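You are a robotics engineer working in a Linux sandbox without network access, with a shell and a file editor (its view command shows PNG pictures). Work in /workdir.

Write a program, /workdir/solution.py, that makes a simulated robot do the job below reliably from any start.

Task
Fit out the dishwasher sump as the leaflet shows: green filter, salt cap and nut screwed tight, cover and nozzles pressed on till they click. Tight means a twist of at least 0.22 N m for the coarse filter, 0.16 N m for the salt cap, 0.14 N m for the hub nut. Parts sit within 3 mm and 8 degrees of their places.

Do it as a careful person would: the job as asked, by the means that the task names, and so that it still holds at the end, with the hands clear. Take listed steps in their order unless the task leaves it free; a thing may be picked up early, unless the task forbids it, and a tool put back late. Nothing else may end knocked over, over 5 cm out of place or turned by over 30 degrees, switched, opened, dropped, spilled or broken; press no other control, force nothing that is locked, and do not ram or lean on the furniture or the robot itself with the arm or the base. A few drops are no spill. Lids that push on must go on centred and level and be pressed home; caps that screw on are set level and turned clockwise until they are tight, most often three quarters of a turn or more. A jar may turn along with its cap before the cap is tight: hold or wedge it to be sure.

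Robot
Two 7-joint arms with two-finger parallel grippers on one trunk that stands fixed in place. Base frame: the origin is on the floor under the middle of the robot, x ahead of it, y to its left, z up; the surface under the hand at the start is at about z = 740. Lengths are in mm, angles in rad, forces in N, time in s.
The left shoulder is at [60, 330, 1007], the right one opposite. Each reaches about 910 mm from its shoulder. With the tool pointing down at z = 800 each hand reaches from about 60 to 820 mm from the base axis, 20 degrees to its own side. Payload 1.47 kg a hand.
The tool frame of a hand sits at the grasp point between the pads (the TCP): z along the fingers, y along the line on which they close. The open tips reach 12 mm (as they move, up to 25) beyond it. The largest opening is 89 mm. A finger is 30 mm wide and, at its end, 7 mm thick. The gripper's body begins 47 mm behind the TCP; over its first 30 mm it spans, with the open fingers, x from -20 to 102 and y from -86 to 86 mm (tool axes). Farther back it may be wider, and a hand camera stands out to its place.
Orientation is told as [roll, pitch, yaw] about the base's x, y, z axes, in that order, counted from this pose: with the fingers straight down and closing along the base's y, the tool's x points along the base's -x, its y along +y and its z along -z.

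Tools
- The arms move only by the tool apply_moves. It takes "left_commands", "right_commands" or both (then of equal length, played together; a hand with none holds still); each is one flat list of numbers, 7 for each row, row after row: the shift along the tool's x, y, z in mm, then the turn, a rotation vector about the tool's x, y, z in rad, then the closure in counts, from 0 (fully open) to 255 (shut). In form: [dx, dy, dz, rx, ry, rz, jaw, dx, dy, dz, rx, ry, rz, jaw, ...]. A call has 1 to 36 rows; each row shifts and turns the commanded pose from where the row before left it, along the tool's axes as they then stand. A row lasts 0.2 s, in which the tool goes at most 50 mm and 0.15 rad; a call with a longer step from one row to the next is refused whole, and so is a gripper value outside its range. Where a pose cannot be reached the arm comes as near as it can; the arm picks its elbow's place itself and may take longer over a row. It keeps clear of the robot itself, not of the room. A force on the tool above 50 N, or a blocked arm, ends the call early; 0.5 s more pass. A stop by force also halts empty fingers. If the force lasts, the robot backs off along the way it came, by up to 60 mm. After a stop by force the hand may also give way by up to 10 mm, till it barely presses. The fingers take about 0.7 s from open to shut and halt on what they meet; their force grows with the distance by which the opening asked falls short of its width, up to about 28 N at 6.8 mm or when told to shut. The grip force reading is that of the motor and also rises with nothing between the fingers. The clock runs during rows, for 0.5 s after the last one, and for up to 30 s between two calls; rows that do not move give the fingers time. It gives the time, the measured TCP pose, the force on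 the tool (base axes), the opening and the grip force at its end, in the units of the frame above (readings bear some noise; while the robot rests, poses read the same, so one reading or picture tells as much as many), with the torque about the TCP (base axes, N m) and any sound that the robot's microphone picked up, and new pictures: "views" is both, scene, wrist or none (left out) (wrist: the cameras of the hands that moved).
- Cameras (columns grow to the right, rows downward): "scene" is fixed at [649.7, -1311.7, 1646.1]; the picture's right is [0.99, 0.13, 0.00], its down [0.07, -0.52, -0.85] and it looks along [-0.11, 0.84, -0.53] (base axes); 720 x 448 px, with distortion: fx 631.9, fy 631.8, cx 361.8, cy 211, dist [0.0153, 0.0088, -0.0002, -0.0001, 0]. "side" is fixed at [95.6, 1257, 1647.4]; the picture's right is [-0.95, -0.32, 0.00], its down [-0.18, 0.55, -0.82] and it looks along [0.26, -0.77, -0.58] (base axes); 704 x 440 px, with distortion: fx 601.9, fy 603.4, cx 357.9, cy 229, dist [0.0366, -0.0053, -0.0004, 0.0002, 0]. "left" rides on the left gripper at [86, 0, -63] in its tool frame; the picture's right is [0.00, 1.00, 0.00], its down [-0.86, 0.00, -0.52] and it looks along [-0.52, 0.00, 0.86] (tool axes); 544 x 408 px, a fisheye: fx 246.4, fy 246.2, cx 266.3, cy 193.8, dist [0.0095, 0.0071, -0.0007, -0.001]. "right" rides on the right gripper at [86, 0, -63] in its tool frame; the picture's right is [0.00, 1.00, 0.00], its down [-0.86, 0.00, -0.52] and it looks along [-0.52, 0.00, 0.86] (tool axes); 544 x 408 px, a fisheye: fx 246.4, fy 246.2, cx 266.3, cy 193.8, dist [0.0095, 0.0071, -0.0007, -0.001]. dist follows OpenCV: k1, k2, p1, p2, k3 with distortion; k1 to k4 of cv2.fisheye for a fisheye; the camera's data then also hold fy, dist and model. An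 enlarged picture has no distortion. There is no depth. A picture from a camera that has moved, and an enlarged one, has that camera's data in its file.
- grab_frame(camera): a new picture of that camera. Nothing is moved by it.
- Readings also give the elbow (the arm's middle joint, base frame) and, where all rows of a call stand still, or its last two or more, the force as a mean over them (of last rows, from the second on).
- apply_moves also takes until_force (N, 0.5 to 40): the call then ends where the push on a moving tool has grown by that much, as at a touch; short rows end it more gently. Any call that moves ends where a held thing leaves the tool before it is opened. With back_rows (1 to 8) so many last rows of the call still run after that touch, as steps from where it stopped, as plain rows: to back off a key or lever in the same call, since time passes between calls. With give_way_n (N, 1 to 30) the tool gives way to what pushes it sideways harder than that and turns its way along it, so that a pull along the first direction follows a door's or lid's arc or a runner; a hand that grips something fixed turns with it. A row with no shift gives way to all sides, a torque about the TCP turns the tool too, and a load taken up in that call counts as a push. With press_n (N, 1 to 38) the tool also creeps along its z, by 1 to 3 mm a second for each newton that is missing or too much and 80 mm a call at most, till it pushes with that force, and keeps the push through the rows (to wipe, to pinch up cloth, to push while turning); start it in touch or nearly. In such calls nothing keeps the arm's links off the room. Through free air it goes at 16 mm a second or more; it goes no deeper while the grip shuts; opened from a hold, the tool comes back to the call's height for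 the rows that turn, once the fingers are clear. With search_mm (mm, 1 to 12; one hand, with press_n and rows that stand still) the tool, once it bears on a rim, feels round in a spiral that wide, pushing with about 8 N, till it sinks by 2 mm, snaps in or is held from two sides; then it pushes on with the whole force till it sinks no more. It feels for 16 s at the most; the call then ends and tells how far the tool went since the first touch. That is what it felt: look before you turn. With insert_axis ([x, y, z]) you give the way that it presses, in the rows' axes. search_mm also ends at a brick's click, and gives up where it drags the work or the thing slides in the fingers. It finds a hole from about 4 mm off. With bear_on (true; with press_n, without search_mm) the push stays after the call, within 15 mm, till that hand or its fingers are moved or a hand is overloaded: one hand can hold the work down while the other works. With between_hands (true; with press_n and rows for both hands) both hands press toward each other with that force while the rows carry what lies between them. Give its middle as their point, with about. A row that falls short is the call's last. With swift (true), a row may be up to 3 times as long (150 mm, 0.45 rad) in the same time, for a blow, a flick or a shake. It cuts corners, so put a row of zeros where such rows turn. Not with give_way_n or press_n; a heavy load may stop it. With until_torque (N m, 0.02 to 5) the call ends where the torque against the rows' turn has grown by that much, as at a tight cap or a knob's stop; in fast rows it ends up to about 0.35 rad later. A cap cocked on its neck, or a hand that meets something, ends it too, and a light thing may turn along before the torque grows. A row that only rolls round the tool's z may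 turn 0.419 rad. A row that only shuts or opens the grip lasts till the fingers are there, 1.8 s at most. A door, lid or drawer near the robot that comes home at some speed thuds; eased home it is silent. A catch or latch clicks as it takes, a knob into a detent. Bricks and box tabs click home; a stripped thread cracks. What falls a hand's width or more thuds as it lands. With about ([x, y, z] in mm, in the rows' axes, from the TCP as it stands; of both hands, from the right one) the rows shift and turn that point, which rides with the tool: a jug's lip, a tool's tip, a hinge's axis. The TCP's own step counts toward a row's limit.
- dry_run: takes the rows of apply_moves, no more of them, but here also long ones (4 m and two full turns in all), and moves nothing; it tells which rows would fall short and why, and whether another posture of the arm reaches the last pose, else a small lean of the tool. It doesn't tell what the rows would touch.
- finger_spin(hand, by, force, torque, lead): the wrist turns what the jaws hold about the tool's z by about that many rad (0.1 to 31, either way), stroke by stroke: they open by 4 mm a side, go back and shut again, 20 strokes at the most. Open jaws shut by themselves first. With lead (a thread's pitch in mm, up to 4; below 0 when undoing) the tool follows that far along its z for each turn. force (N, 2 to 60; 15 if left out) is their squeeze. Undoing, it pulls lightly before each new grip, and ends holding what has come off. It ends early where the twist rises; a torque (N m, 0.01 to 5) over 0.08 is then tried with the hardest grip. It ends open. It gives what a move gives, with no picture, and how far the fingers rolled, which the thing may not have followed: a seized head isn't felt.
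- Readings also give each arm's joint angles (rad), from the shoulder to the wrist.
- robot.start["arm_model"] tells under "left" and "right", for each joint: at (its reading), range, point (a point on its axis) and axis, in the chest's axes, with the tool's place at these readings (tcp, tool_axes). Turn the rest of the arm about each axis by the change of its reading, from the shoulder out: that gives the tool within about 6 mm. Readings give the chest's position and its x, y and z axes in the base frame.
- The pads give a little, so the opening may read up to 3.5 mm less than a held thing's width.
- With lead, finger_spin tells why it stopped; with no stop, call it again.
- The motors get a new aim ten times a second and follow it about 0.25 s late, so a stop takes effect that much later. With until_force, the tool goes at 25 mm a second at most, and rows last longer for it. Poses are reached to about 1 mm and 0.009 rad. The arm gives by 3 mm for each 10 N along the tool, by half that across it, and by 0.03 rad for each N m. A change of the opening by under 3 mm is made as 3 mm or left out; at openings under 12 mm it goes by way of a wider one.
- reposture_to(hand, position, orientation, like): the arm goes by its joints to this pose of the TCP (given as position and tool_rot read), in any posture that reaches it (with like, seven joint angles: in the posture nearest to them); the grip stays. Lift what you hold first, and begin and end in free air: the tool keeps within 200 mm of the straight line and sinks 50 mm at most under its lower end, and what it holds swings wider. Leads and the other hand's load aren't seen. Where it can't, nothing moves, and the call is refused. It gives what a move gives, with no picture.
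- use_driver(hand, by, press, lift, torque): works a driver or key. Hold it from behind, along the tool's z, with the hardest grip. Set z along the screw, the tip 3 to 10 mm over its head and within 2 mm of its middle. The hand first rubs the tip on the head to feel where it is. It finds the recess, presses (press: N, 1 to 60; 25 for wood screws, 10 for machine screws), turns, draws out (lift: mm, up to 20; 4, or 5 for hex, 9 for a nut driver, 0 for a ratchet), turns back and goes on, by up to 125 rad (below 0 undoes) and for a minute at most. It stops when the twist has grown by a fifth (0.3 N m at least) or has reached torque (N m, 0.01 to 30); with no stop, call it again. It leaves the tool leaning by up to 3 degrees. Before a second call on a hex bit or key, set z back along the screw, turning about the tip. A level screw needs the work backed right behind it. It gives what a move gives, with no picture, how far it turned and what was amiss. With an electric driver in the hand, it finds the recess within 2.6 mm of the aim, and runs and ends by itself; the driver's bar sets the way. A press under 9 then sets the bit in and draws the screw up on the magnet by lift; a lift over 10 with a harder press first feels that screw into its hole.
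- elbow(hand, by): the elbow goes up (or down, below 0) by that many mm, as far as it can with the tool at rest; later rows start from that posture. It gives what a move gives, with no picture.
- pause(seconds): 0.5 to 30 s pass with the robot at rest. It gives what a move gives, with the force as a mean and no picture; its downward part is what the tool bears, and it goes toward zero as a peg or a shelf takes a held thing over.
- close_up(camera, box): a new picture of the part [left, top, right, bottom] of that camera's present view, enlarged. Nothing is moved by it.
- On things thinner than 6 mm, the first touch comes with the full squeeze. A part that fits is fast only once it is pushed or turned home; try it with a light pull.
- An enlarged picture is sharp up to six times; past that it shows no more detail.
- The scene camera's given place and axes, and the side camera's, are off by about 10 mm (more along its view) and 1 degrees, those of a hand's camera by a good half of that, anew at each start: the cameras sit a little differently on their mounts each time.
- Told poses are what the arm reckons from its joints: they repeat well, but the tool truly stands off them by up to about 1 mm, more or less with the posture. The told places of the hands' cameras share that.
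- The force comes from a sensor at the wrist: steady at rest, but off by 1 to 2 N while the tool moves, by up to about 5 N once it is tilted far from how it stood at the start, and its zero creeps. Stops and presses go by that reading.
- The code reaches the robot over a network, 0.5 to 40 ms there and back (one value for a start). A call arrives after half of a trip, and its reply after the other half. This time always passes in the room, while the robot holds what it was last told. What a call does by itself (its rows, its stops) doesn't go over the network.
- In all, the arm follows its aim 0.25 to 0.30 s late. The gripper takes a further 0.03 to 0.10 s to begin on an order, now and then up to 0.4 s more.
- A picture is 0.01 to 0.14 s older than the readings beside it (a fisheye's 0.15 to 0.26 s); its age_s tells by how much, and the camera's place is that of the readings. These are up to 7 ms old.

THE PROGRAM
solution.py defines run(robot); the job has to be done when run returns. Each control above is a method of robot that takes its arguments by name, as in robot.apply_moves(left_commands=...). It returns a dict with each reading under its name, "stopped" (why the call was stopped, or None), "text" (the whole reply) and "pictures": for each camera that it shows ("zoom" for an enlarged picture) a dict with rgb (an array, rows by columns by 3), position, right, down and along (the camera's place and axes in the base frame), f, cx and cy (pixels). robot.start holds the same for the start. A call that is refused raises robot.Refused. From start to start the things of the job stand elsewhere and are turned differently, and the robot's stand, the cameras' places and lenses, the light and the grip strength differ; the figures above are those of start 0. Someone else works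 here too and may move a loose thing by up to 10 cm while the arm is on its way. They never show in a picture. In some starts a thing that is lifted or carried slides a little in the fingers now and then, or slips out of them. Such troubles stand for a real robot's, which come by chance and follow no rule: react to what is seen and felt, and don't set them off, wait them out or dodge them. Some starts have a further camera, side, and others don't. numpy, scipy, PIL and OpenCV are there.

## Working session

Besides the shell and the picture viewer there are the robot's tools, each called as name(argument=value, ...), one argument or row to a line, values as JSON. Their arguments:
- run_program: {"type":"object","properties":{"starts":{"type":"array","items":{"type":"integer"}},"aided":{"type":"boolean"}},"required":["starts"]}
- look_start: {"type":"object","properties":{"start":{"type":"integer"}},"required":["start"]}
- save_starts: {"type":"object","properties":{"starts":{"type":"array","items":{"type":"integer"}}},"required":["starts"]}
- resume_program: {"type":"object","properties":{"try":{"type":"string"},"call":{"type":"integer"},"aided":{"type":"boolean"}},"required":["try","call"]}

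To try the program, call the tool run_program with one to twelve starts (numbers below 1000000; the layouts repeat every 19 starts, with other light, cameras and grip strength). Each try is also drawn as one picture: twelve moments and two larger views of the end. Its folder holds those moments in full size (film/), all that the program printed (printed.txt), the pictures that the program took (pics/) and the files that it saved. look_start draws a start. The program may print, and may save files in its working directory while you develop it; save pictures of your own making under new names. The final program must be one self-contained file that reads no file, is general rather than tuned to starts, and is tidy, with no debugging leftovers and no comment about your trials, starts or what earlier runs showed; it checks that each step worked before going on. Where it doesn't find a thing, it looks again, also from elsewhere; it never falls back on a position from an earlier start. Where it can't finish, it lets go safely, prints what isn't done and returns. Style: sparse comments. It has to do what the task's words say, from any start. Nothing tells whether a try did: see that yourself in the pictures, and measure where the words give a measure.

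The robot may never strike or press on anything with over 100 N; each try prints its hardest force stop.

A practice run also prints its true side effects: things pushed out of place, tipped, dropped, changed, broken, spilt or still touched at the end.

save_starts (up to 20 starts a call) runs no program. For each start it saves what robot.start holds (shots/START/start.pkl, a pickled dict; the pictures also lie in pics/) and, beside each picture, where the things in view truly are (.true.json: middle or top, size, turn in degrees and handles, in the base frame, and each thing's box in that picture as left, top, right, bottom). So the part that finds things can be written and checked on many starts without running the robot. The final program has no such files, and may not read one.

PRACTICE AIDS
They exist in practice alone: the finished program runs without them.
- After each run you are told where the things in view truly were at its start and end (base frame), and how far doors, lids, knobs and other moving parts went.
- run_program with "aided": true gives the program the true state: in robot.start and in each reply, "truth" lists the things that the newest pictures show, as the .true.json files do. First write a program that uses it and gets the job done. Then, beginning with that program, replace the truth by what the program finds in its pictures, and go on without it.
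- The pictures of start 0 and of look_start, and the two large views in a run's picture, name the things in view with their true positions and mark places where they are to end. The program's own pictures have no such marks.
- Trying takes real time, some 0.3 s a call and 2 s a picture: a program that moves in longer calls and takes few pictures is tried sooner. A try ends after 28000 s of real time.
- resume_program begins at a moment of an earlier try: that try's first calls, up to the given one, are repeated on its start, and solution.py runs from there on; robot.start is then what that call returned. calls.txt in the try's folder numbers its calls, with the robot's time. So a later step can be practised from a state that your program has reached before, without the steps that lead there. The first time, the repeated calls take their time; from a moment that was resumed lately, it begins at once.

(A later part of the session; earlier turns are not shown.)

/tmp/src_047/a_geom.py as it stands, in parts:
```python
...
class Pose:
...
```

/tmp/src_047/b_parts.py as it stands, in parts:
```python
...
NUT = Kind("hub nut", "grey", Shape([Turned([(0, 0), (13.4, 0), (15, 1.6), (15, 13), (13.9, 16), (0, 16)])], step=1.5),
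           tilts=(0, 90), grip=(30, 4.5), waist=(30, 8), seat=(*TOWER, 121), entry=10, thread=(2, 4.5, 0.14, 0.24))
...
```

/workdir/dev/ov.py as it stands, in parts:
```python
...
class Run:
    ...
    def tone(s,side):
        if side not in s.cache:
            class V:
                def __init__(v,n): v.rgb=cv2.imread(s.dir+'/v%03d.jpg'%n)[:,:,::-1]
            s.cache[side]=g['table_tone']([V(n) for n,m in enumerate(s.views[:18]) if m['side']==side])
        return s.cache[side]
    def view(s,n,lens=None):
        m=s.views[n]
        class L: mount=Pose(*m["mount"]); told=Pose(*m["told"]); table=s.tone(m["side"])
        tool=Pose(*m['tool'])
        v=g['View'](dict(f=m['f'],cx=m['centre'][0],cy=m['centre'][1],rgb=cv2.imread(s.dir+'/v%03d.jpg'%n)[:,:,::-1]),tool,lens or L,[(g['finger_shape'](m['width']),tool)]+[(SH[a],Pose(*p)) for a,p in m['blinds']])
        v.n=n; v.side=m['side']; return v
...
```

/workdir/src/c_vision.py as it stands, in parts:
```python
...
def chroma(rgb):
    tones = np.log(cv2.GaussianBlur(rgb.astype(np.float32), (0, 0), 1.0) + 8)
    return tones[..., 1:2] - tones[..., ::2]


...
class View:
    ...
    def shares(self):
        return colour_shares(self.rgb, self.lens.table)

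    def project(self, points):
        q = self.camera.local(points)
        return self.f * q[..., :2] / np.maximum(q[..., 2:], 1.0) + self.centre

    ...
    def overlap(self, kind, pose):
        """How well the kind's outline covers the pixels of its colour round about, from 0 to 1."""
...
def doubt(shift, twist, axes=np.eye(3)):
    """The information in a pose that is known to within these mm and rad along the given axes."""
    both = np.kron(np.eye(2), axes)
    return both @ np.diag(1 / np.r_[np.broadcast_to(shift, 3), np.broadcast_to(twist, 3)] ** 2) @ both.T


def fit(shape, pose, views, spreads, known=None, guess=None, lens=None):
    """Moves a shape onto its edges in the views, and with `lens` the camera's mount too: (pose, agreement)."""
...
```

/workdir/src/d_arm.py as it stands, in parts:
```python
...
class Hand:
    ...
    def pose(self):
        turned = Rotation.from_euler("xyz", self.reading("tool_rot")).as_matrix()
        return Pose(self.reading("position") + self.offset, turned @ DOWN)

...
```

```bash
cd /workdir; cat src/g_job.py
```

```text
# ---------------------------------------------------------------- the job

# where round its place a part is tried, in turn
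NUDGES = [0 * Z] + [r * heading(k * TAU / 6 + r) for r in (1.2, 2.4) for k in range(6)]

# how far a carried part, or a nozzle, is likely to have moved along and about the tool's axes
HELD = {False: ((0.3, 0.1, 2), (0.01, 0.05, 0.01)), True: ((1, 0.1, 0.3), (0.01, 0.03, 0.01))}


class Job(Cell):
    def seats(self, part, count):
        """The poses in which a part can be set on its place."""
        kind, sump = part.kind, self.the(SUMP)
        if kind in NOZZLES:
            arm = self.the(SPRAY_ARM)
            used = [thing.place.p[0] for thing in self.things if thing.base is arm]
            free = [x for x in NOZZLES[kind] if all(abs(x - other) > 10 for other in used)]
            frame = arm.pose if arm.base else sump.pose @ Pose(SPRAY_ARM.seat)
            sockets = [frame(x * X + kind.seat) for x in free[:2] if abs(x) == abs(free[0])]
            return [pose for socket in sockets for pose in turns_of(kind, Pose(socket), count)]
        pitch, turns = kind.thread[:2] if kind.thread else (0, 0)
        return turns_of(kind, (sump.pose @ Pose(kind.seat) + pitch * turns * Z).spun(TAU * turns), count)

    def setting(self, hand, terrain, part, hold, count=24):
        """The best stance in which the hand sets a part on its place, of so many turns of the part."""
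        stances = []
        for seat in self.seats(part, count):
            lead = STANDOFF * Z - 65 * unit((seat @ hold.tool).axis * [1, 1, 0]) if part.kind in NOZZLES else STANDOFF * Z
            stances.append(hold.on(seat, lead=lead))
        return self.choose(hand, terrain, stances)

    def settings(self, terrain, part):
        """(hold, stance at the seat) for the holds with which either hand can fit the part, cheapest first."""
        found = [(hold, self.setting(hand, terrain, part, hold))
                 for hand in self.hands for hold in upright_holds(part.kind, (0, 0.2, -0.2))]
        found = sorted((each for each in found if each[1]), key=lambda each: each[1].cost)
        return [each for each in found if each[1].slack > 0.2] or found

    def grasp(self, terrain, kind, pose, settings):
        """The best grasp from which a part at this pose goes straight to its place, or None."""
        if angle(pose.axis, Z) > 0.7 and kind not in NOZZLES:
            return None
        best, lead = None, 20 * (Z if lies(pose) else pose.axis)
        for hold, setting in settings:
            stances = [hold.on(each, setting.cost - hold.cost, lead) for each in turns_of(kind, pose)]
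            best = self.choose(setting.hand, terrain, stances, best.cost if best else np.inf) or best
        return best

    def clearings(self, terrain, kind, shoulders, near):
        """Flat, free points of the table and the boards that these shoulders reach with ease, the best first."""
        plain, inland, found = terrain.plain[::CELL, ::CELL], ndimage.binary_erosion(self.table, iterations=15), []
        for floor in (TABLE, TABLE + BOARD):
            room = CELL * ndimage.distance_transform_edt(inland & (np.abs(plain - floor) < 1.5)) - min(kind.shape.radius, 50)
            for cell in 10 * np.argwhere(room[::10, ::10] > 10):
                point = np.array([*(CORNER + CELL * cell), floor])
                strain = sum(max(0, abs(norm((point - shoulder)[:2]) - 460) - 140) for shoulder in shoulders)
                strain += max(0, 250 - norm((point - self.the(SUMP).pose([*TOWER, 0]))[:2]))
                found.append((strain / 25 - min(room[tuple(cell)], 55) / 12 + norm(point - near) / 400, point))
        points = []
        for _, point in sorted(found, key=lambda each: each[0]):
            if all(norm(point - other) > 45 for other in points):
                points.append(point)
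            if len(points) == 8:
                break
        return points

    def releases(self, hand, terrain, kind, hold, points):
        """The stances in which the hand can put a held part down at these points, cheapest first."""
        stances, lands = [], landing(kind, hold)
        for (rank, point), yaw in itertools.product(enumerate(points), np.arange(12) * TAU / 12) if lands else ():
            pose = Pose(point, turn(yaw * Z)) @ lands[1]
            under = pose(kind.shape.points)
            if terrain.height(under, 5).max() < point[2] + 2 and terrain.height(under).min() > point[2] - 2:
                stances.append(hold.on(pose + 1.0 * Z, lands[0] + 0.4 * rank, STANDOFF * Z))
        self.rate(hand, terrain, stances)
        return sorted((stance for stance in stances if stance.cost < np.inf), key=lambda stance: stance.cost)

    def detour(self, part, settings):
        """A grasp and a release that leave the part where, and the way up, it can be taken for fitting; or None."""
        kind, pose, terrain = part.kind, part.pose, self.terrain(part)
        if part.tilt < 0.7 and kind not in NOZZLES:
            holds = upright_holds(kind, (0, 0.2, -0.2, 0.4, -0.4, 0.6, -0.6))
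            stances = [hold.on(each, 0, 20 * pose.axis) for hold in holds for each in turns_of(kind, pose)]
        else:
            holds = lying_holds(kind, part.tilt if lies(pose) else np.pi * (part.tilt > 1)) if kind.waist else []
            skews = (0, 0.3, -0.3, 0.6, -0.6, 0.9, -0.9)[:7 if kind in NOZZLES else 3]
            stances = [hold.on(each.turned(turn(skew * Z), each(kind.waist[1] * Z)), 5 * abs(skew), 20 * Z)
                       for hold, each, skew in itertools.product(holds, turns_of(kind, pose, 4), skews) if abs(skew) < hold.gape / 13]
        stances = [stance for stance in stances if stance.crowding(terrain) < np.inf]
        landings = {hold: landing(kind, hold) for hold in {stance.hold for stance in stances}}
        options = []
        for hand in self.hands:
            left = [stance for stance in stances if landings[stance.hold]]
            for _ in range(3):
                grasp = self.choose(hand, terrain, [stance.dearer(landings[stance.hold][0]) for stance in left])
                if grasp:
                    options.append(grasp)
                    left = [stance for stance in left if norm(turn_of(stance.hold.tool.R @ grasp.hold.tool.R.T)) > 0.1]
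        for grasp in sorted(options, key=lambda stance: stance.cost):
            shoulders = [grasp.hand.shoulder] + [setting.hand.shoulder for _, setting in settings[:1]]
            points = self.clearings(terrain, kind, shoulders, part.centre)
            for release in self.releases(grasp.hand, terrain, kind, grasp.hold, points)[:10]:
                tilt = min(kind.tilts, key=lambda tilt: abs(tilt - angle(release.part.axis, Z)))
                floor = float(terrain.height(release.part.p))
                rest = resting(kind.shape, tilt, bearing(release.part.axis), *release.part(kind.shape.centre)[:2], floor)
                rest = rest.spun(release.part.yaw - rest.yaw) if tilt == 0 else rest
                if not settings or tilt != kind.tilts[0] or self.grasp(terrain, kind, rest, settings):
                    return grasp, release

    def pick(self, part, grasp):
        hand, kind = grasp.hand, part.kind
        hand.set_jaws(grasp.width + grasp.gape)
        self.travel(hand, grasp.tool + (grasp.lead + 20 * Z), grasp.joints)
        if hand.play(line(hand.aim, grasp.tool + grasp.lead, 5) + line(grasp.tool + grasp.lead, grasp.tool, 4), until_force=6):
            raise Setback(f"the fingers met something beside the {kind.name}")
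        hand.rest()
        view = self.look(hand, part.centre, min(kind.shape.radius + 8, 90), part)
        pose, agreement = fit(kind.shape, part.pose, [view], (2,) + FINE, doubt((2, 2, 0.2), (0.005, 0.005, 0.03)))
        if len(view.edges(kind.shape, part.pose)[0]) < 30:
            pose = part.pose
        elif agreement < SEEN:
            raise Setback(f"the {kind.name} is no longer where it was")
        error = (grasp.tool.p + pose(kind.shape.centre) - part.centre - hand.pose.p) * [1, 1, 0]
        if norm(error) > 0.8:
            hand.move(hand.aim + error)
        hand.set_jaws(0)
        if abs(hand.width - grasp.width) > min(0.5 * grasp.width, 6):
            raise Setback(f"the fingers did not close on the {kind.name}")
        hand.load, hand.hold = part, Stance(pose.inv() @ hand.pose, hand.width, grasp.gape, leeway=1.5)
        part.put(pose)
        hand.go(hand.aim + grasp.lead, hand.aim + (grasp.lead + 15 * Z), pace=10)

    def check_grip(self, hand, shift, twist):
        """Measures how the load sits in the fingers, given how far it may have moved along the tool's axes.

        True if it has slid much further than that.
        """
        kind, hold = hand.load.kind, hand.hold
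        hand.rest()
        view = self.look(hand, hand.carried(kind.shape.centre), min(kind.shape.radius + 8, 90), hand.load)
        guess = view.tool @ hold.tool.inv()
        pose, agreement = fit(kind.shape, guess, [view], (2,) + FINE, doubt(shift, twist, view.tool.R))
        if agreement < max(SEEN, 0.8 * hold.agreement):
            pads = view.tool([0, 0, reach(hand.width) - 6])
            guesses = [guess.turned(turn(a * view.tool.R[:, 1]), pads) + -drop * Z for a in (0, -0.2, 0.2) for drop in (0, 3, 6, 10)]
            pose, agreement = max([(pose, agreement + 0.05)] + [
                fit(kind.shape, each, [view], (3, 2) + FINE, doubt((3, 0.3, 3), (0.02, 0.2, 0.02), view.tool.R)) for each in guesses],
                key=lambda each: each[1])
        if agreement < SEEN + 0.05:
            raise Setback(f"the {kind.name} has moved in the fingers")
        hold.tool, hold.agreement = pose.inv() @ view.tool, agreement
        return norm(pose.p - guess.p) > 3 or angle(pose.axis, guess.axis) > 0.07

    def let_go(self, hand, base=None):
        part, pose = hand.load, hand.carried
        hand.load = None
        part.put(pose, base)
        hand.set_jaws(hand.hold.width + hand.hold.gape)
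        hand.go(hand.aim + 30 * Z, pace=10)

    def put_down(self, hand, release):
        self.travel(hand, release.tool + release.lead, release.joints)
        hand.tare()
        hand.move(release.tool + -2.5 * Z, 3, until_force=4)
        hand.ease_off()
        self.let_go(hand)

    def unload(self, hand):
        part, terrain = hand.load, self.terrain(hand.load)
        points = self.clearings(terrain, part.kind, [hand.shoulder], hand.aim.p)
        releases = self.releases(hand, terrain, part.kind, hand.hold, points)
        if not releases:
            raise Setback(f"no place was found to put the {part.kind.name} down")
        self.put_down(hand, releases[0])

    def shift(self, part, settings=()):
        """Moves a loose part to a free place. False if no way to do that is found."""
        plan = self.detour(part, settings)
        if plan:
            self.pick(part, plan[0])
            self.put_down(plan[0].hand, plan[1])
        return bool(plan)

    def bring_out(self, part):
        """Moves a part into the open if it would be hemmed in once the parts before it are on the sump."""
        kind, sump = part.kind, self.the(SUMP)
        earlier = [Thing(each, sump.pose @ Pose(each.seat)) for each in STEPS[:STEPS.index(kind)] if each not in NOZZLES]
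        settings, later = self.settings(self.terrain(part), part), self.terrain(part, besides=earlier)
        grasp = self.grasp(later, kind, part.pose, settings)
        if (not grasp or grasp.crowding(later)) and self.study(self.nearest(part.centre), part):
            self.shift(part, settings)

    def dislodge(self, part, settings):
        """Shifts a part, if need be with the spray arm turned aside; or else shifts a part that hems it in."""
        arm = self.the(SPRAY_ARM)
        if self.shift(part, settings):
            return
        if arm.base and norm((part.centre - arm.pose.p)[:2]) < 280:
            self.turn_arm(bearing(arm.base.pose.local(part.centre) - SPRAY_ARM.seat) + np.pi / 2, 0.2)
            if self.shift(part, settings):
                return
        gaps = {thing: np.linalg.norm(thing.pose(thing.kind.shape.points) - part.centre, axis=1).min() - part.kind.shape.radius
                for thing in self.others(part) if thing.kind in STEPS and not thing.base}
        for thing in sorted(gaps, key=gaps.get):
            if gaps[thing] < 70 and self.study(self.nearest(thing.centre), thing) and self.shift(thing):
                return
        raise Setback(f"no way was found to take the {part.kind.name}")

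    def present(self, nozzle):
        """Turns the spray arm if that makes the nozzle's socket much easier to reach."""
        arm, costs = self.the(SPRAY_ARM), {}
        now = arm.place
        for by in (0, 0.3, -0.3, 0.6, -0.6, 0.9, -0.9, 1.2, -1.2):
            arm.place = now.spun(by)
            settings = self.settings(self.terrain(nozzle), nozzle)
            costs[by] = settings[0][1].cost + abs(by) + 2 * bool(by) if settings else np.inf
            if costs[0] < 3:
                break
        arm.place, by = now, min(costs, key=costs.get)
        if by:
            self.turn_arm(now.yaw + by, 0.1)

    def take(self, part):
        """Gets the part into a hand that can fit it, by way of a free place if need be."""
        for _ in range(5):
            if part.kind in NOZZLES:
                self.present(part)
            if part.lost or not self.study(self.nearest(part.centre), part):
                self.search(part)
            terrain = self.terrain(part)
            settings = self.settings(terrain, part)
            if not settings:
                raise Setback(f"the place of the {part.kind.name} is out of reach")
            grasp = self.grasp(terrain, part.kind, part.pose, settings)
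            if grasp:
                self.pick(part, grasp)
                self.check_grip(grasp.hand, (0.05, 0.7, 2) if lies(part.pose) else (1, 1, 0.3), 0.05)
                return grasp.hand
            self.dislodge(part, settings)
        raise Setback(f"the {part.kind.name} would not stay as it was put")

    def sight_sump(self, hand, point):
        sump = self.the(SUMP)
        view = self.look(hand, (point + sump.pose([0, 0, DECK])) / 2, 115, sump)
        pose, agreement = fit(SUMP.shape, sump.pose, [view], (2.5, 2) + FINE[:-2], doubt((3, 3, 0.4), (0.001, 0.001, 0.03)))
        if agreement < SEEN:
            raise Setback("the sump is no longer where it was")
        sump.put(Pose(pose.p, turn(pose.yaw * Z)))

    def sight_arm(self, views, span):
        """Finds how the spray arm has turned, within `span`, and tipped on its hub."""
        arm, sump = self.the(SPRAY_ARM), self.the(SUMP)
        level = Pose(sump.pose(SPRAY_ARM.seat), turn(arm.pose.yaw * Z))
        fits = [fit(SPRAY_ARM.shape, level.spun(a), views, (3, 2) + FINE[:-2], doubt(0.5, (0.01, 0.01, 0.1)))
                for a in np.linspace(-span, span, 2 * int(span / 0.06) + 1)]
        pose, agreement = max(fits, key=lambda each: each[1])
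        if agreement < SEEN:
< truncated lines 260-271 >
...part.kind in NOZZLES]):
                return setting.part
        raise Setback(f"the {part.kind.name} can't be fitted with this grip")

    def insert(self, hand):
        """Lowers the load onto its place on the sump, feeling round it if need be, and lets go."""
        part, kind, sump = hand.load, hand.load.kind, self.the(SUMP)
        entry = kind.entry - (kind.thread[0] * kind.thread[1] if kind.thread else 0)
        seat = sump.pose.inv() @ self.bring(hand, entry - 8)
        self.sight_sump(hand, sump.pose(seat.p))
        goal, clicks = sump.pose @ seat @ hand.hold.tool, hand.clicks
        hand.go(goal + (entry + 8) * Z, pace=10)
        hand.tare()
        for nudge in NUDGES[:1 if kind.clicks else None]:
            hand.move(goal + (nudge + (entry + 4) * Z), 10)
            hand.sink(goal.p[2], 21 if kind.clicks else 5)
            hand.ease_off()
            if hand.pose.p[2] - goal.p[2] < (8.5 if kind.clicks else np.clip(entry - 3, 3.5, 6)):
                break
        else:
            raise Setback(f"the {kind.name} did not go onto its place")
        part.fast = kind.clicks and hand.clicks > clicks
        self.let_go(hand, sump)
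        part.put(sump.pose @ seat, sump)

    def plug(self, hand):
        """Slides the held nozzle into its socket, which gives way if it is met head on, and presses it in."""
        part, arm = hand.load, self.the(SPRAY_ARM)
        planned = self.bring(hand, 0)
        seat = Pose(arm.pose.local(planned.p), turn((planned.yaw - arm.pose.yaw) * Z))
        views = [self.look(hand, arm.pose(seat([0, 0, 9])), 50, arm)]
        self.sight_arm(views, 0.2)
        upright = turn((arm.pose @ seat).yaw * Z)
        hand.go(Pose(arm.pose(seat.p), upright) @ hand.hold.tool + STANDOFF * Z, pace=20)
        hand.rest()
        views.append(self.look(hand, arm.pose(seat([0, 0, 9])), 28, arm))
        socket, agreement = fit(SOCKET, arm.pose @ seat, views, (2,) + FINE, doubt((3, 3, 0.7), 0.001))
        if agreement < SEEN:
            raise Setback("the socket was not seen")
        goal, outward = Pose(socket.p, upright) @ hand.hold.tool, unit((socket.p - arm.pose.p) * [1, 1, 0])
        hand.go(goal + (18 * Z - 4 * outward), pace=10)
        hand.tare()
        hand.sink(goal.p[2] + 9, 2.5, 12)
        touch, clicks = hand.pose.p[2], hand.clicks
        for _ in range(5):
            if -hand.felt @ outward < 3 or touch - hand.pose.p[2] < 1:
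                hand.bear(4.5, 1.4 * outward, 0)
        hand.sink(touch - 9, 8)
        if touch - hand.pose.p[2] < 2.5:
            raise Setback(f"the {part.kind.name} did not find its socket")
        if hand.clicks == clicks:
            hand.sink(touch - 9, 18, 7)
        hand.ease_off()
        part.fast = hand.clicks > clicks
        arm.put(arm.pose.spun(wrap(bearing(hand.carried.p - arm.pose.p) - bearing(outward))), arm.base)
        self.let_go(hand, arm)
        part.put(arm.pose @ seat, arm)

    def inspect(self, part, play):
        """Makes sure that a part sits level on its place, at most `play` above it. If not, it counts as loose again."""
        kind, base, radius, views = part.kind, part.base, part.kind.shape.radius, []
        hand = min(self.hands, key=lambda hand: norm(hand.aim.p - part.centre))
        for _ in range(2):
            seen = [unit(part.centre - view.camera.p) for view in views]
            self.go_see(hand, part.centre, 145 + 1.1 * radius, lambda tool, ray: sum(unlike(ray, other) for other in seen), part)
            if kind in NOZZLES:
                self.sight_arm([self.look(hand, part.centre, 60, base, part)], 0.3)
            else:
                self.sight_sump(hand, part.centre)
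            if part.fast and kind.clicks:
                return
            views.append(self.look(hand, part.centre, radius + 20, part))
            seat = base.pose @ Pose([*part.place.p[:2], kind.seat[2]], part.place.R)
            spins = np.arange(0, TAU / kind.folds, 0.3) if kind is IMPELLER else [0]
            pose, agreement = max((fit(kind.shape, seat.spun(a) + rise * Z, views, (2,) + FINE, doubt((0.6, 0.6, 3), (0.05, 0.05, 0.2)))
                                   for a in spins for rise in np.arange(0, play, 3)), key=lambda each: each[1])
            off = seat.local(pose.p)
            if agreement > SEEN and norm(off[:2]) < 2.2 and -3 < off[2] < play and angle(pose.axis, seat.axis) < 0.08:
                part.put(seat.spun(pose.yaw - seat.yaw) + max(off[2], 0) * Z, base)
                return
        part.put(part.pose, base if part.fast else None)
        raise Setback(f"the {kind.name} does not sit on its place")

    def either(self, terrain, holds, *poses):
        """The best stance in which either hand takes a thing at the first of these poses, and can go on to the last."""
        options = []
        for hand in self.hands:
            first, last = ([hold.on(pose, lead=STANDOFF * Z) for hold in holds] for pose in (poses[0], poses[-1]))
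            self.rate(hand, terrain, first + last)
            options += [(a.cost + b.cost, a) for a, b in zip(first, last)
                        if a.cost + b.cost < np.inf and hand.chain.slack(hand.chain.near([b.tool], a.joints))[0] > 0.1]
        if not options:
            raise Setback("neither hand reaches the work")
        return min(options, key=lambda each: each[0])[1]

    def press_home(self, part):
        """Pushes a part that sits on its place down with the shut fingers till it clicks."""
        holds = [Stance(pinch(0, part.kind.height * Z, tool_down(yaw), 0, 0), 0) for yaw in np.arange(12) * TAU / 12]
        stance = self.either(self.terrain(part), holds, Pose(part.pose.p))
        hand = stance.hand
        hand.set_jaws(0)
        self.travel(hand, stance.tool + stance.lead, stance.joints)
        hand.go(stance.tool + 8 * Z, pace=10)
        hand.tare()
        clicks = hand.clicks
        hand.sink(stance.tool.p[2], 33, 24)
        hand.ease_off()
        part.fast = hand.clicks > clicks
        hand.go(stance.tool + stance.lead, pace=10)

    def screw(self, part):
        """Turns a cap that sits on its thread clockwise, stroke by stroke, till it is tight."""
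        kind, sump = part.kind, self.the(SUMP)
        pitch, turns, needed, given = kind.thread
        hold, terrain = upright_holds(kind, [0])[0], self.terrain(part)
        hold.gape, hold.cost = 52 if kind.folds else 12, 0
        strokes = []
        for hand in self.hands:
            stances = [hold.on(part.pose.spun(-a), lead=STANDOFF * Z) for a in np.arange(48) * TAU / 48]
            free = [stance.crowding(terrain) < np.inf for stance in stances]
            self.rate(hand, terrain, stances)
            for k, stance in enumerate(stances):
                if stance.cost < np.inf:
                    run = next((n for n in range(48) if not free[(k + n) % 48]), 48) - 1
                    room = 2.85 - hand.chain.sense * stance.joints[6]
                    strokes.append((min(run * TAU / 48, room, 5.0), stance))
        if not strokes:
            raise Setback(f"the {kind.name} is out of reach")
        sweep, stance = max(strokes, key=lambda each: each[0] - 0.5 * each[1].cost)
        hand = stance.hand
        hand.set_jaws(hold.width + hold.gape)
        self.travel(hand, stance.tool + stance.lead, stance.joints)
        hand.rest()
        self.sight_sump(hand, part.pose.p)
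        first = stance.part.yaw

        def grip_at(a):
            return Pose(part.pose.p, turn((first - a) * Z)) @ hold.tool

        if hand.move(grip_at(0), 4, until_force=6):
            raise Setback(f"the fingers met the {kind.name}")
        turned = skip = done = 0.0
        for _ in range(int(TAU * (turns + 1) / min(sweep, 1.8)) + 3):
            now, skip = skip + done, (first - part.pose.yaw + 0.02) % np.pi - 0.02 if kind.folds else 0
            hand.go(*(grip_at(a) for a in np.linspace(now, skip, int(abs(now - skip) / 0.13) + 2)[1:]))
            hand.set_jaws(0)
            if abs(hand.width - hold.width + 1) > 3:
                raise Setback(f"the fingers did not close on the {kind.name}")
            bare, done, stopped = hand.twist, 0.0, None
            while not stopped and done < sweep - skip - 0.02:
                ahead = TAU * turns - 0.5 - turned - done
                by = min(sweep - skip - done, ahead if ahead > 0.05 else 1.0)
                before = hand.pose
                steps = np.linspace(0, by, int(by / (0.14 if ahead > 0.05 else 0.04)) + 2)[1:]
                stopped = hand.play([hand.aim.spun(a) + -pitch * a / TAU * Z for a in steps], until_torque=0.6 * needed)
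                done += (turn_of(before.R.T @ hand.pose.R)[2]) % TAU if stopped else by
            for _ in range(18 if stopped else 0):
                if hand.twist - bare > given:
                    break
                hand.play([hand.aim.spun(a) for a in np.array([1, 2, 3]) * (0.008 if kind.folds else 0.011)])
            strain = hand.twist
            hand.set_jaws(hold.width + hold.gape)
            turned += done
            drop = min(pitch * done / TAU, max(0, part.place.p[2] - kind.seat[2]))
            part.put(part.pose.spun(-done) + -drop * Z, sump)
            if stopped and strain - hand.twist > 1.25 * needed:
                part.fast = True
                hand.go(hand.aim + 30 * Z, pace=10)
                return
        raise Setback(f"the {kind.name} did not get tight")

    def regain(self):
        """Finds the sump anew, and the spray arm on it."""
        sump, arm = self.the(SUMP), self.the(SPRAY_ARM)
        views = self.circle(self.nearest(sump.centre), sump.centre, 190, 320, sump, arm)
        pose, agreement = fit(SUMP.shape, sump.pose, views, (6, 4, 3, 2) + FINE[:-2], doubt((10, 10, 0.4), (0.001, 0.001, 0.1)))
        if agreement < SEEN:
            pose = self.find_fixture(self.survey(), SUMP)
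        sump.put(Pose(pose.p, turn(pose.yaw * Z)))
        if arm.base:
            self.sight_arm(views, np.pi / 2)

    def turn_arm(self, goal, limit):
        """Turns the spray arm on its hub till it lies at this angle to the sump."""
        arm, sump = self.the(SPRAY_ARM), self.the(SUMP)
        holds = [Stance(pinch(width, np.array([x, 0, 4]), tool_down(yaw), 0, 0), width, 14, (115 - abs(x)) / 40)
                 for x, width in ((115, 30.7), (-115, 30.7), (75, 36.7), (-75, 36.7)) for yaw in (0, np.pi)]
        for _ in range(7):
            self.regain()
            error = np.clip(wrap(sump.pose.yaw + goal - arm.pose.yaw, np.pi), -0.7, 0.7)
            if abs(error) < limit:
                return
            terrain = self.terrain(arm, *(thing for thing in self.things if thing.base is arm))
            level = Pose(arm.pose.p, turn(arm.pose.yaw * Z))
            grasp = self.either(terrain, holds, level, level.spun(error))
            hand = grasp.hand
            hand.set_jaws(grasp.width + grasp.gape)
            self.travel(hand, grasp.tool + grasp.lead, grasp.joints)
            if hand.move(grasp.tool, 4, until_force=5):
                raise Setback("the fingers met the spray arm")
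            hand.set_jaws(0)
            hand.play([grasp.tool.turned(turn(a * Z), level.p) for a in np.linspace(0, error, int(abs(error) / 0.03) + 2)[1:]])
            hand.set_jaws(grasp.width + grasp.gape)
            hand.go(hand.aim + STANDOFF * Z, pace=10)
            arm.put(arm.pose.spun(error), sump)
        raise Setback("the spray arm would not stay as it was turned")

    def fit_part(self, part):
        kind = part.kind
        if not part.base:
            (self.plug if kind in NOZZLES else self.insert)(self.take(part))
        if (kind.thread or kind.clicks) and not part.fast:
            self.inspect(part, 12 if kind.thread else 9)
            (self.screw if kind.thread else self.press_home)(part)
        self.inspect(part, 2.7)

    def withdraw(self):
        """Gets the hands off the work and empty."""
        for hand in self.hands:
            if hand.load and hand.load.lost:
                hand.load.place, hand.load = Pose([*hand.carried.p[:2], TABLE]), None
            if hand.aim.p[2] < TABLE + 200:
                if not hand.load and hand.jaw == 255 and hand.width > 1:
                    hand.set_jaws(hand.width + 10)
                hand.move(hand.aim + 40 * Z, 10)
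            if hand.load:
                self.unload(hand)

    def persist(self, step, *arguments, attempts=8):
        for attempt in range(attempts):
            try:
                self.daring = 0.5 * attempt
                if self.upset:
                    self.withdraw()
                if self.upset and self.unknown == TABLE:
                    self.regain()
                self.upset = False
                return step(*arguments)
            except Setback as setback:
                trouble, self.upset = setback, True
                print(f"Setback: {setback}.")
        raise trouble

    def retire(self):
        self.withdraw()
        for hand in self.hands:
            self.park(hand)

    def get_bearings(self):
        self.things, self.unknown = [], FURNITURE
        for hand in self.hands:
            self.park(hand)
        atlas = self.survey()
        self.table = atlas.table()
        rear = atlas.xs > atlas.xs[self.table.any(1).argmax()] + 380
        furnished = rear[:, None] & ~ndimage.binary_dilation(self.table, iterations=8)
        self.room = np.where(furnished, FURNITURE, TABLE).repeat(CELL, 0).repeat(CELL, 1)
        for kind in FIXTURES[:2]:
            self.things.append(Thing(kind, self.find_fixture(atlas, kind)))
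        self.unknown = TABLE + 75
        for hand in self.hands:
            self.calibrate(hand)
        atlas = Atlas(atlas.views)
        for kind in FIXTURES[2:]:
            self.things.append(Thing(kind, self.find_fixture(atlas, kind)))
        self.find_parts(atlas)
        self.unknown = TABLE

    def do(self, kind):
        sump = self.the(SUMP)
        loose = [thing for thing in self.things if thing.kind in STEPS and not thing.base]
        for part in loose if kind in (STEPS[0], SPRAY_ARM) else ():
            beside = np.abs(sump.pose.local(part.centre)[:2]) - [149, 90]
            if part.kind is not kind and not part.lost and norm(np.maximum(beside, 0)) < 100:
                with contextlib.suppress(Setback):
                    self.persist(self.bring_out, part, attempts=2)
        self.persist(self.fit_part, min(loose, key=lambda part: (part.kind is not kind, part.lost, norm(part.centre - sump.centre))))


def run(robot):
    job, left = Job(robot), list(STEPS)
    try:
        job.persist(job.get_bearings, attempts=3)
        while left:
            job.do(left[0])
            left.pop(0)
        job.persist(job.turn_arm, 0, 0.012)
    except Setback as setback:
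        print(f"Gave up: {setback}. Not done: {', '.join(kind.name for kind in left) or 'lining up the spray arm'}.")
    try:
        job.persist(job.retire, attempts=3)
    except Setback:
        print("The hands could not be drawn back.")
```

```bash
cd /workdir; cat dev/st.py; cat dev/ov.py | head -60; cat src/h_*.py 2>/dev/null | head -5; ls dev src; cat mk.sh
```

```text
from ov import *
np.set_printoptions(precision=1,suppress=True,linewidth=200)
def job(name,k=-1):
    r=Run(name); s=r.states[k]
    class Rb: start=r.start
    J=g['Job'](Rb); J.table=s['table']; J.room=s.get('room',740); J.unknown=740
    J.things=[g['Thing'](KINDS[n],Pose(*p)) for n,p,_,_ in s['things']]
    for t,(_,_,b,lost) in zip(J.things,s['things']): t.base,t.lost=None if b is None else J.things[b],lost
    for h,(told,mount,offset,jaw) in zip(J.hands,s['hands']): h.lens.mount=Pose(*mount)
    return r,J
def topview(J,out,stances=(),box=(150,950,-700,700),scale=1):
    t=J.terrain().plain; im=cv2.applyColorMap(np.clip((t-735)*1.7,0,255).astype(np.uint8),cv2.COLORMAP_TURBO)
    for s in stances:
        for P in np.concatenate(s.nets()): im[int(P[0]-120),int(P[1]+800)]=255
    im=im[box[0]-120:box[1]-120,box[2]+800:box[3]+800][::-1,::-1]
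    cv2.imwrite(out,cv2.resize(im,None,fx=scale,fy=scale,interpolation=cv2.INTER_NEAREST))
globals().update({k:v for k,v in g.items() if not k.startswith('__') and k not in ('run',)})
def layout(n):
    st,table,things=pickle.load(open('/workdir/dev/lay%d.pkl'%n,'rb'))
    class Rb: start=st
    J=Job(Rb); J.table=table; J.unknown=740; J.things=[Thing(KINDS[k],Pose(p,R)) for k,p,R in things]
    return J
"""ov.py run out [-c cols] [-s size] items... ; item = fit number (all its views) or vN (bare view) or fN:k"""
import sys; from off import *; import cv2; from mont import mont
SRC=('src/a_geom.py','src/b_parts.py','src/c_vision.py','src/c2_spot.py','src/d_arm.py','src/e_plan.py','src/f_robot.py','src/g_job.py')
g=load(*SRC); Pose=g['Pose']
KINDS={k.name:k for k in g['FIXTURES']+g['STEPS']}; SH={n:k.shape for n,k in KINDS.items()}; SH['socket']=g['SOCKET']
class Run:
    def __init__(s,name):
        s.dir=sorted(glob.glob('/workdir/runs/'+name+'*'))[-1]; s.__dict__.update(pickle.load(open(s.dir+'/dev.pkl','rb'))); s.cache={}
    def tone(s,side):
        if side not in s.cache:
            class V:
                def __init__(v,n): v.rgb=cv2.imread(s.dir+'/v%03d.jpg'%n)[:,:,::-1]
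            s.cache[side]=g['table_tone']([V(n) for n,m in enumerate(s.views[:18]) if m['side']==side])
        return s.cache[side]
    def view(s,n,lens=None):
        m=s.views[n]
        class L: mount=Pose(*m["mount"]); told=Pose(*m["told"]); table=s.tone(m["side"])
        tool=Pose(*m['tool'])
        v=g['View'](dict(f=m['f'],cx=m['centre'][0],cy=m['centre'][1],rgb=cv2.imread(s.dir+'/v%03d.jpg'%n)[:,:,::-1]),tool,lens or L,[(g['finger_shape'](m['width']),tool)]+[(SH[a],Pose(*p)) for a,p in m['blinds']])
        v.n=n; v.side=m['side']; return v
def draw(v,items,text=''):
    im=v.rgb[:,:,::-1].copy()
    for shape,pose in items:
        P,_=v.edges(shape,pose)
        for u in v.project(pose(P)): cv2.circle(im,tuple(int(x) for x in u*16),12,(255,0,255),-1,cv2.LINE_AA,4)
    im=cv2.rotate(im,cv2.ROTATE_180)
    cv2.putText(im,text,(3,14),0,0.5,(0,0,0),3);cv2.putText(im,text,(3,14),0,0.5,(0,255,255),1)
    return im
if __name__=='__main__':
    a=sys.argv[1:]; r=Run(a[0]); out=a[1]; a=a[2:]; kw=dict(cols=4)
    while a[0].startswith('-'):
        kw[{'-c':'cols','-s':'size'}[a[0]]]=int(a[1]); a=a[2:]
    ims=[]
    for it in a:
        if it[0]=='v':
            lo,_,hi=it[1:].partition('-'); ims+=[draw(r.view(n),[],'v%d'%n) for n in range(int(lo),int(hi or lo)+1)]
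        else:
            f=r.fits[int(it.split(':')[0])]; vs=f['views'] if ':' not in it else [f['views'][int(it.split(':')[1])]]
            ims+=[draw(r.view(n),[(SH[f['name']],Pose(*f['pose']))],'#%s %s v%d %.2f'%(it,f['by'],n,f['score'])) for n in vs]
    mont(ims,out,label=False,**kw)
dev:
a_geom_old.py
cal.py
config.json
ed.py
fix0.pkl
fx.py
g_parts.py
g_sump.py
geo.py
hook.py
lay0.pkl
lay1.pkl
lay10.pkl
lay11.pkl
lay12.pkl
lay13.pkl
lay14.pkl
lay15.pkl
lay16.pkl
lay17.pkl
lay18.pkl
lay2.pkl
lay3.pkl
lay4.pkl
lay5.pkl
lay6.pkl
lay7.pkl
lay8.pkl
lay9.pkl
lib0.py
lib1.py
mont.py
off.py
ov.py
rz.py
st.py
sum.sh
sv.py
svcal.pkl
tune.py
v1
x1.py
x2.py
x3.py
x30.py
x4.py
x5.py
x_lib.py
x_res.py

src:
a_geom.py
b_parts.py
c2_spot.py
c_vision.py
d_arm.py
e_plan.py
f_robot.py
g_job.py
#!/bin/sh
# mk.sh [final] : builds solution.py
cd /workdir
F="src/a_geom.py src/b_parts.py src/c_vision.py src/c2_spot.py src/d_arm.py src/e_plan.py src/f_robot.py src/g_job.py"
if [ "$1" = final ]; then ./build.sh $F; else ./build.sh $F dev/hook.py; fi
```

```bash
cd /workdir; cat src/b_parts.py; sed -n 255,275p src/g_job.py
```

```text
# ---------------------------------------------------------------- the things, in mm from each one's underside

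TABLE, FURNITURE, BOARD, DECK = 740.0, 1060.0, 8.0, 60.0
WELL, DRAIN, PUMP, NECK, TOWER = (-55, -25), (92, -55), (36, -55), (82, 42), (0, 48)
SOCKETS = {"teal": (-55, 55, -95, 95), "orange": (-135, 135)}


class Kind:
    """What a thing looks like, and for a part how it is held and where it goes.

    folds: its symmetry about z (0 if round). tilts: the leans at which it comes to rest, the usual one first.
    grip: (width, height of the fingertips). waist: (width, height) where it can be pinched when it lies.
    seat: (x, y, z) on what bears it. entry: the height over its seat at which the two meet.
    thread: (pitch, turns, the twist that it needs, the twist that it is given).
    """

    def __init__(self, name, colour, shape, folds=0, tilts=(0,), grip=None, waist=None, seat=None, entry=0,
                 thread=None, clicks=False):
        self.name, self.colour, self.shape, self.folds, self.tilts = name, colour, shape, folds, np.radians(tilts)
        self.grip, self.waist, self.seat, self.entry, self.thread, self.clicks = grip, waist, seat, entry, thread, clicks
        self.height = shape.corners[-1, 2]


def rounded(a, b, r):
    return [(sx * (a - r) + r * np.cos(t), sy * (b - r) + r * np.sin(t))
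            for k, (sx, sy) in enumerate([(1, 1), (-1, 1), (-1, -1), (1, -1)])
            for t in np.linspace(k, k + 1, 5) * np.pi / 2]


def peg(r, height, bevel, at=(0, 0, 0), rise=None):
    return Turned([(0, 0), (r, 0), (r, height - (rise or bevel)), (r - bevel, height), (0, height)], at)


def tube(inner, outer, height, at):
    return Turned([(inner, 0), (outer, 0), (outer, height), (inner, height)], at)


SUMP = Kind("sump", "grey", folds=1, shape=Shape(
    [Slab(rounded(124.6, 89.8, 20), DECK - 10, DECK, posts=False),
     tube(17.5, 20, 8, (*PUMP, DECK)), peg(2.5, 13, 0.7, (*PUMP, DECK)), tube(20.7, 24.2, 15, (*NECK, DECK)),
     Turned([(0, 0), (20, 0), (16, 40), (9, 40), (9, 69.5), (7.5, 71), (0, 71)], (*TOWER, DECK)),
     peg(3, 8, 1.2, (-107, -62, DECK)), peg(3, 8, 1.2, (-3, 12, DECK))],
    [(*WELL, DECK, 28.1), (*DRAIN, DECK, 10.3)], step=3, bulk=[block((36, -100), (22, 34), 0, 45)]))
LEAFLET = Kind("leaflet", "print", folds=1, shape=Shape(
    [block((50, 0), (100, 412), 0, 1)], step=6,
    bulk=[block((d + 6, 0), (12, 420), 0, min(272, 1.62 * d + 22)) for d in range(0, 200, 12)]))
RAIL_BOARD = Kind("board with rails", "wood", folds=1, shape=Shape(
    [block((0, 0), (320, 260), 0, BOARD)] + [block((100, y), (80, 8), BOARD, 15) for y in (70, -10)], step=5))
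COLLAR_BOARD = Kind("board with collars", "wood", folds=1, shape=Shape(
    [block((0, 0), (320, 260), 0, BOARD)] + [tube(6, 10, 9, (x, y, BOARD)) for x in (-75, -125) for y in (5, 50, 95)],
    step=5, bulk=[peg(14, 7, 0.5, (10, 5, BOARD))]))

VALVE = Kind("check valve", "red", Shape([Turned([(0, 0), (8.6, 0), (10, 1.4), (10, 10), (13, 10), (13, 12), (6.5, 15),
                                                  (6.5, 26.5), (5, 28), (0, 28)])], step=1.5),
             tilts=(0, 114, 71, 180), grip=(13, 16), waist=(26, 11), seat=(*DRAIN, 50), entry=10)
IMPELLER = Kind("impeller", "grey", Shape([Turned([(2.8, 0), (16, 0), (16, 2), (6, 2), (6, 19.4), (5.4, 20), (2.8, 20)])]
                                          + [block((10.25, 0), (10.5, 2), 2, 12, k * TAU / 6) for k in range(6)], step=1.5),
                folds=6, tilts=(0, 90, 140), grip=(12, 13), waist=(32, 6), seat=(*PUMP, DECK), entry=13)
COVER = Kind("pump cover", "grey", Shape([peg(23.4, 25, 1, rise=2.6)]),
             tilts=(0, 90), grip=(47, 11), waist=(47, 12), seat=(*PUMP, 60.5), entry=20, clicks=True)
SALT_CAP = Kind("salt cap", "blue", Shape([peg(28.5, 18, 1.5)]),
                tilts=(0, 90), grip=(57, 6), waist=(57, 9), seat=(*NECK, DECK), entry=15, thread=(4, 1.5, 0.16, 0.32))
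PLATE = Kind("sieve plate", "grey", Shape([block((0, 0), (120, 92), 0, 1.8), block((44, 0), (3.4, 35.5), 1.8, 18),
                                           block((-44, 0), (3.4, 35.5), 1.8, 18)],
                                          [(0, 0, 1.8, 28.2), (52, 37, 1.8, 3.8), (-52, -37, 1.8, 3.8)], step=3),
             folds=2, grip=(4, 5), seat=(*WELL, DECK), entry=8)
FINE_FILTER = Kind("fine filter", "grey", Shape([Turned([(24.4, 0), (25.8, 0), (27, 1.5), (27, 49.2), (31, 49.2), (31, 51.3),
                                                         (27.5, 51.3), (27.5, 60), (24.4, 60)])], step=2.5),
                   tilts=(0, 85), grip=(55, 52), waist=(54, 29), seat=(*WELL, 13), entry=49)
COARSE_FILTER = Kind("coarse filter", "green", Shape([Turned([(0, 0), (21.6, 0), (23.6, 3.8), (23.6, 40.4), (27.5, 40.4),
                                                              (27.5, 43.7), (20, 43.7), (20, 3), (0, 3)]),
                                                      block((0, 0), (48.4, 8), 43.7, 60)], step=2.5),
                     folds=2, tilts=(0, 85), grip=(8, 46), waist=(47, 22), seat=(*WELL, 34), entry=39,
                     thread=(4, 0.77, 0.22, 0.42))
RING = Kind("bearing ring", "yellow", Shape([Turned([(9.4, 0), (15.5, 0), (16, 0.5), (16, 4.5), (15.5, 5), (9.4, 5)])],
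                                            step=1.5), grip=(32, 0.5), seat=(*TOWER, 100), entry=31)
SPRAY_ARM = Kind("spray arm", "grey", Shape([Slab([(149, -11.5), (149, 11.5), (15, 22), (-15, 22), (-149, 11.5),
                                                   (-149, -11.5), (-15, -22), (15, -22)], 0, 16, posts=False)],
                                            [(0, 0, 16, 9.35)] + [(x, 0, 16, 5.2) for x in sum(SOCKETS.values(), ())], step=3),
                 folds=2, grip=(45, 2.5), seat=(*TOWER, 105), entry=26)
NUT = Kind("hub nut", "grey", Shape([Turned([(0, 0), (13.4, 0), (15, 1.6), (15, 13), (13.9, 16), (0, 16)])], step=1.5),
           tilts=(0, 90), grip=(30, 4.5), waist=(30, 8), seat=(*TOWER, 121), entry=10, thread=(2, 4.5, 0.14, 0.24))
TEAL, ORANGE = (Kind(f"{colour} nozzle", colour, Shape([Turned([(0, 0), (3.8, 0), (5, 1.2), (5, 9), (9, 9), (9, 18), (6, 22),
                                                                (0, 22)])], step=1.2),
                     tilts=(90, 64, 0, 180), waist=(18, 13.5), seat=(0, 0, 7), entry=9, clicks=True) for colour in SOCKETS)

SOCKET = Shape([], [(0, 0, 9, 5.2)])

FIXTURES = [SUMP, LEAFLET, COLLAR_BOARD, RAIL_BOARD]
NOZZLES = {TEAL: SOCKETS["teal"], ORANGE: SOCKETS["orange"]}
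STEPS = [VALVE, IMPELLER, COVER, SALT_CAP, PLATE, FINE_FILTER, COARSE_FILTER, RING, SPRAY_ARM, NUT] + 4 * [TEAL] + 2 * [ORANGE]
        level = Pose(sump.pose(SPRAY_ARM.seat), turn(arm.pose.yaw * Z))
        fits = [fit(SPRAY_ARM.shape, level.spun(a), views, (3, 2) + FINE[:-2], doubt(0.5, (0.01, 0.01, 0.1)))
                for a in np.linspace(-span, span, 2 * int(span / 0.06) + 1)]
        pose, agreement = max(fits, key=lambda each: each[1])
        if agreement < SEEN:
            raise Setback("the spray arm was not seen")
        arm.put(pose, sump)

    def bring(self, hand, over):
        """Carries the load to this height over its place and measures the grip there. Gives its seat."""
        part = hand.load
        for _ in range(3):
            setting = self.setting(hand, self.terrain(part), part, hand.hold, 72)
            if not setting:
                break
            self.travel(hand, setting.tool + setting.lead + over * Z, setting.joints)
            if not self.check_grip(hand, *HELD[part.kind in NOZZLES]):
                return setting.part
        raise Setback(f"the {part.kind.name} can't be fitted with this grip")

    def insert(self, hand):
```

```bash
cd /workdir; cat > /tmp/a1.py <<'E'
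from st import *
r=Run('048_start64')
print(r.tone('left'),r.tone('right'))
for k in (24,115,136):
    f=r.fits[k]; vs=[r.view(n) for n in f['views']]; pose=Pose(*f['pose'])
    p,a=fit(NUT.shape,pose,vs,(0.4,0.3,0.3),doubt(10,0.5))
    print(k,vs[0].side,round(f['score'],2),'agree',round(a,2),'ov',[round(v.overlap(NUT,p),2) for v in vs])
    for v in vs:
        c=chroma(v.rgb); u=v.project(pose([0,0,16])[None])[0].astype(int)
        print('  top',np.round(c[u[1]-20:u[1]+20,u[0]-20:u[0]+20].mean((0,1)),3).tolist(),'corner',np.round(c[200:240,20:60].mean((0,1)),3).tolist(),{n:int(s[u[1]-20:u[1]+20,u[0]-20:u[0]+20].mean()) for n,s in v.shares.items()})
E
./py /tmp/a1.py
```

```text
[0.20035529136657715, 0.1640932559967041] [0.12334299087524414, 0.1865859031677246]
24 left 0.48 agree 0.6 ov [0.13, 0.17]
  top [-0.006000000052154064, 0.14000000059604645] corner [0.20800000429153442, 0.20499999821186066] {'red': 1, 'orange': 0, 'yellow': 1, 'wood': 226, 'grey': 19, 'green': 1, 'teal': 0, 'blue': 0, 'mint': 3}
  top [-0.006000000052154064, 0.13099999725818634] corner [0.18400000035762787, 0.15700000524520874] {'red': 1, 'orange': 0, 'yellow': 1, 'wood': 216, 'grey': 29, 'green': 1, 'teal': 0, 'blue': 1, 'mint': 3}
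115 left 0.53 agree 0.68 ov [0.12, 0.17]
  top [-0.00800000037997961, 0.13899999856948853] corner [0.2070000022649765, 0.2070000022649765] {'red': 1, 'orange': 0, 'yellow': 1, 'wood': 226, 'grey': 19, 'green': 1, 'teal': 0, 'blue': 1, 'mint': 2}
  top [-0.006000000052154064, 0.1340000033378601] corner [0.18799999356269836, 0.1589999943971634] {'red': 1, 'orange': 0, 'yellow': 1, 'wood': 220, 'grey': 25, 'green': 1, 'teal': 0, 'blue': 1, 'mint': 3}
136 left 0.53 agree 0.66 ov [0.12, 0.17]
  top [-0.007000000216066837, 0.1420000046491623] corner [0.20900000631809235, 0.20600000023841858] {'red': 1, 'orange': 0, 'yellow': 1, 'wood': 228, 'grey': 18, 'green': 1, 'teal': 0, 'blue': 1, 'mint': 3}
  top [-0.006000000052154064, 0.13699999451637268] corner [0.1899999976158142, 0.1589999943971634] {'red': 1, 'orange': 0, 'yellow': 1, 'wood': 224, 'grey': 22, 'green': 1, 'teal': 0, 'blue': 0, 'mint': 3}
```

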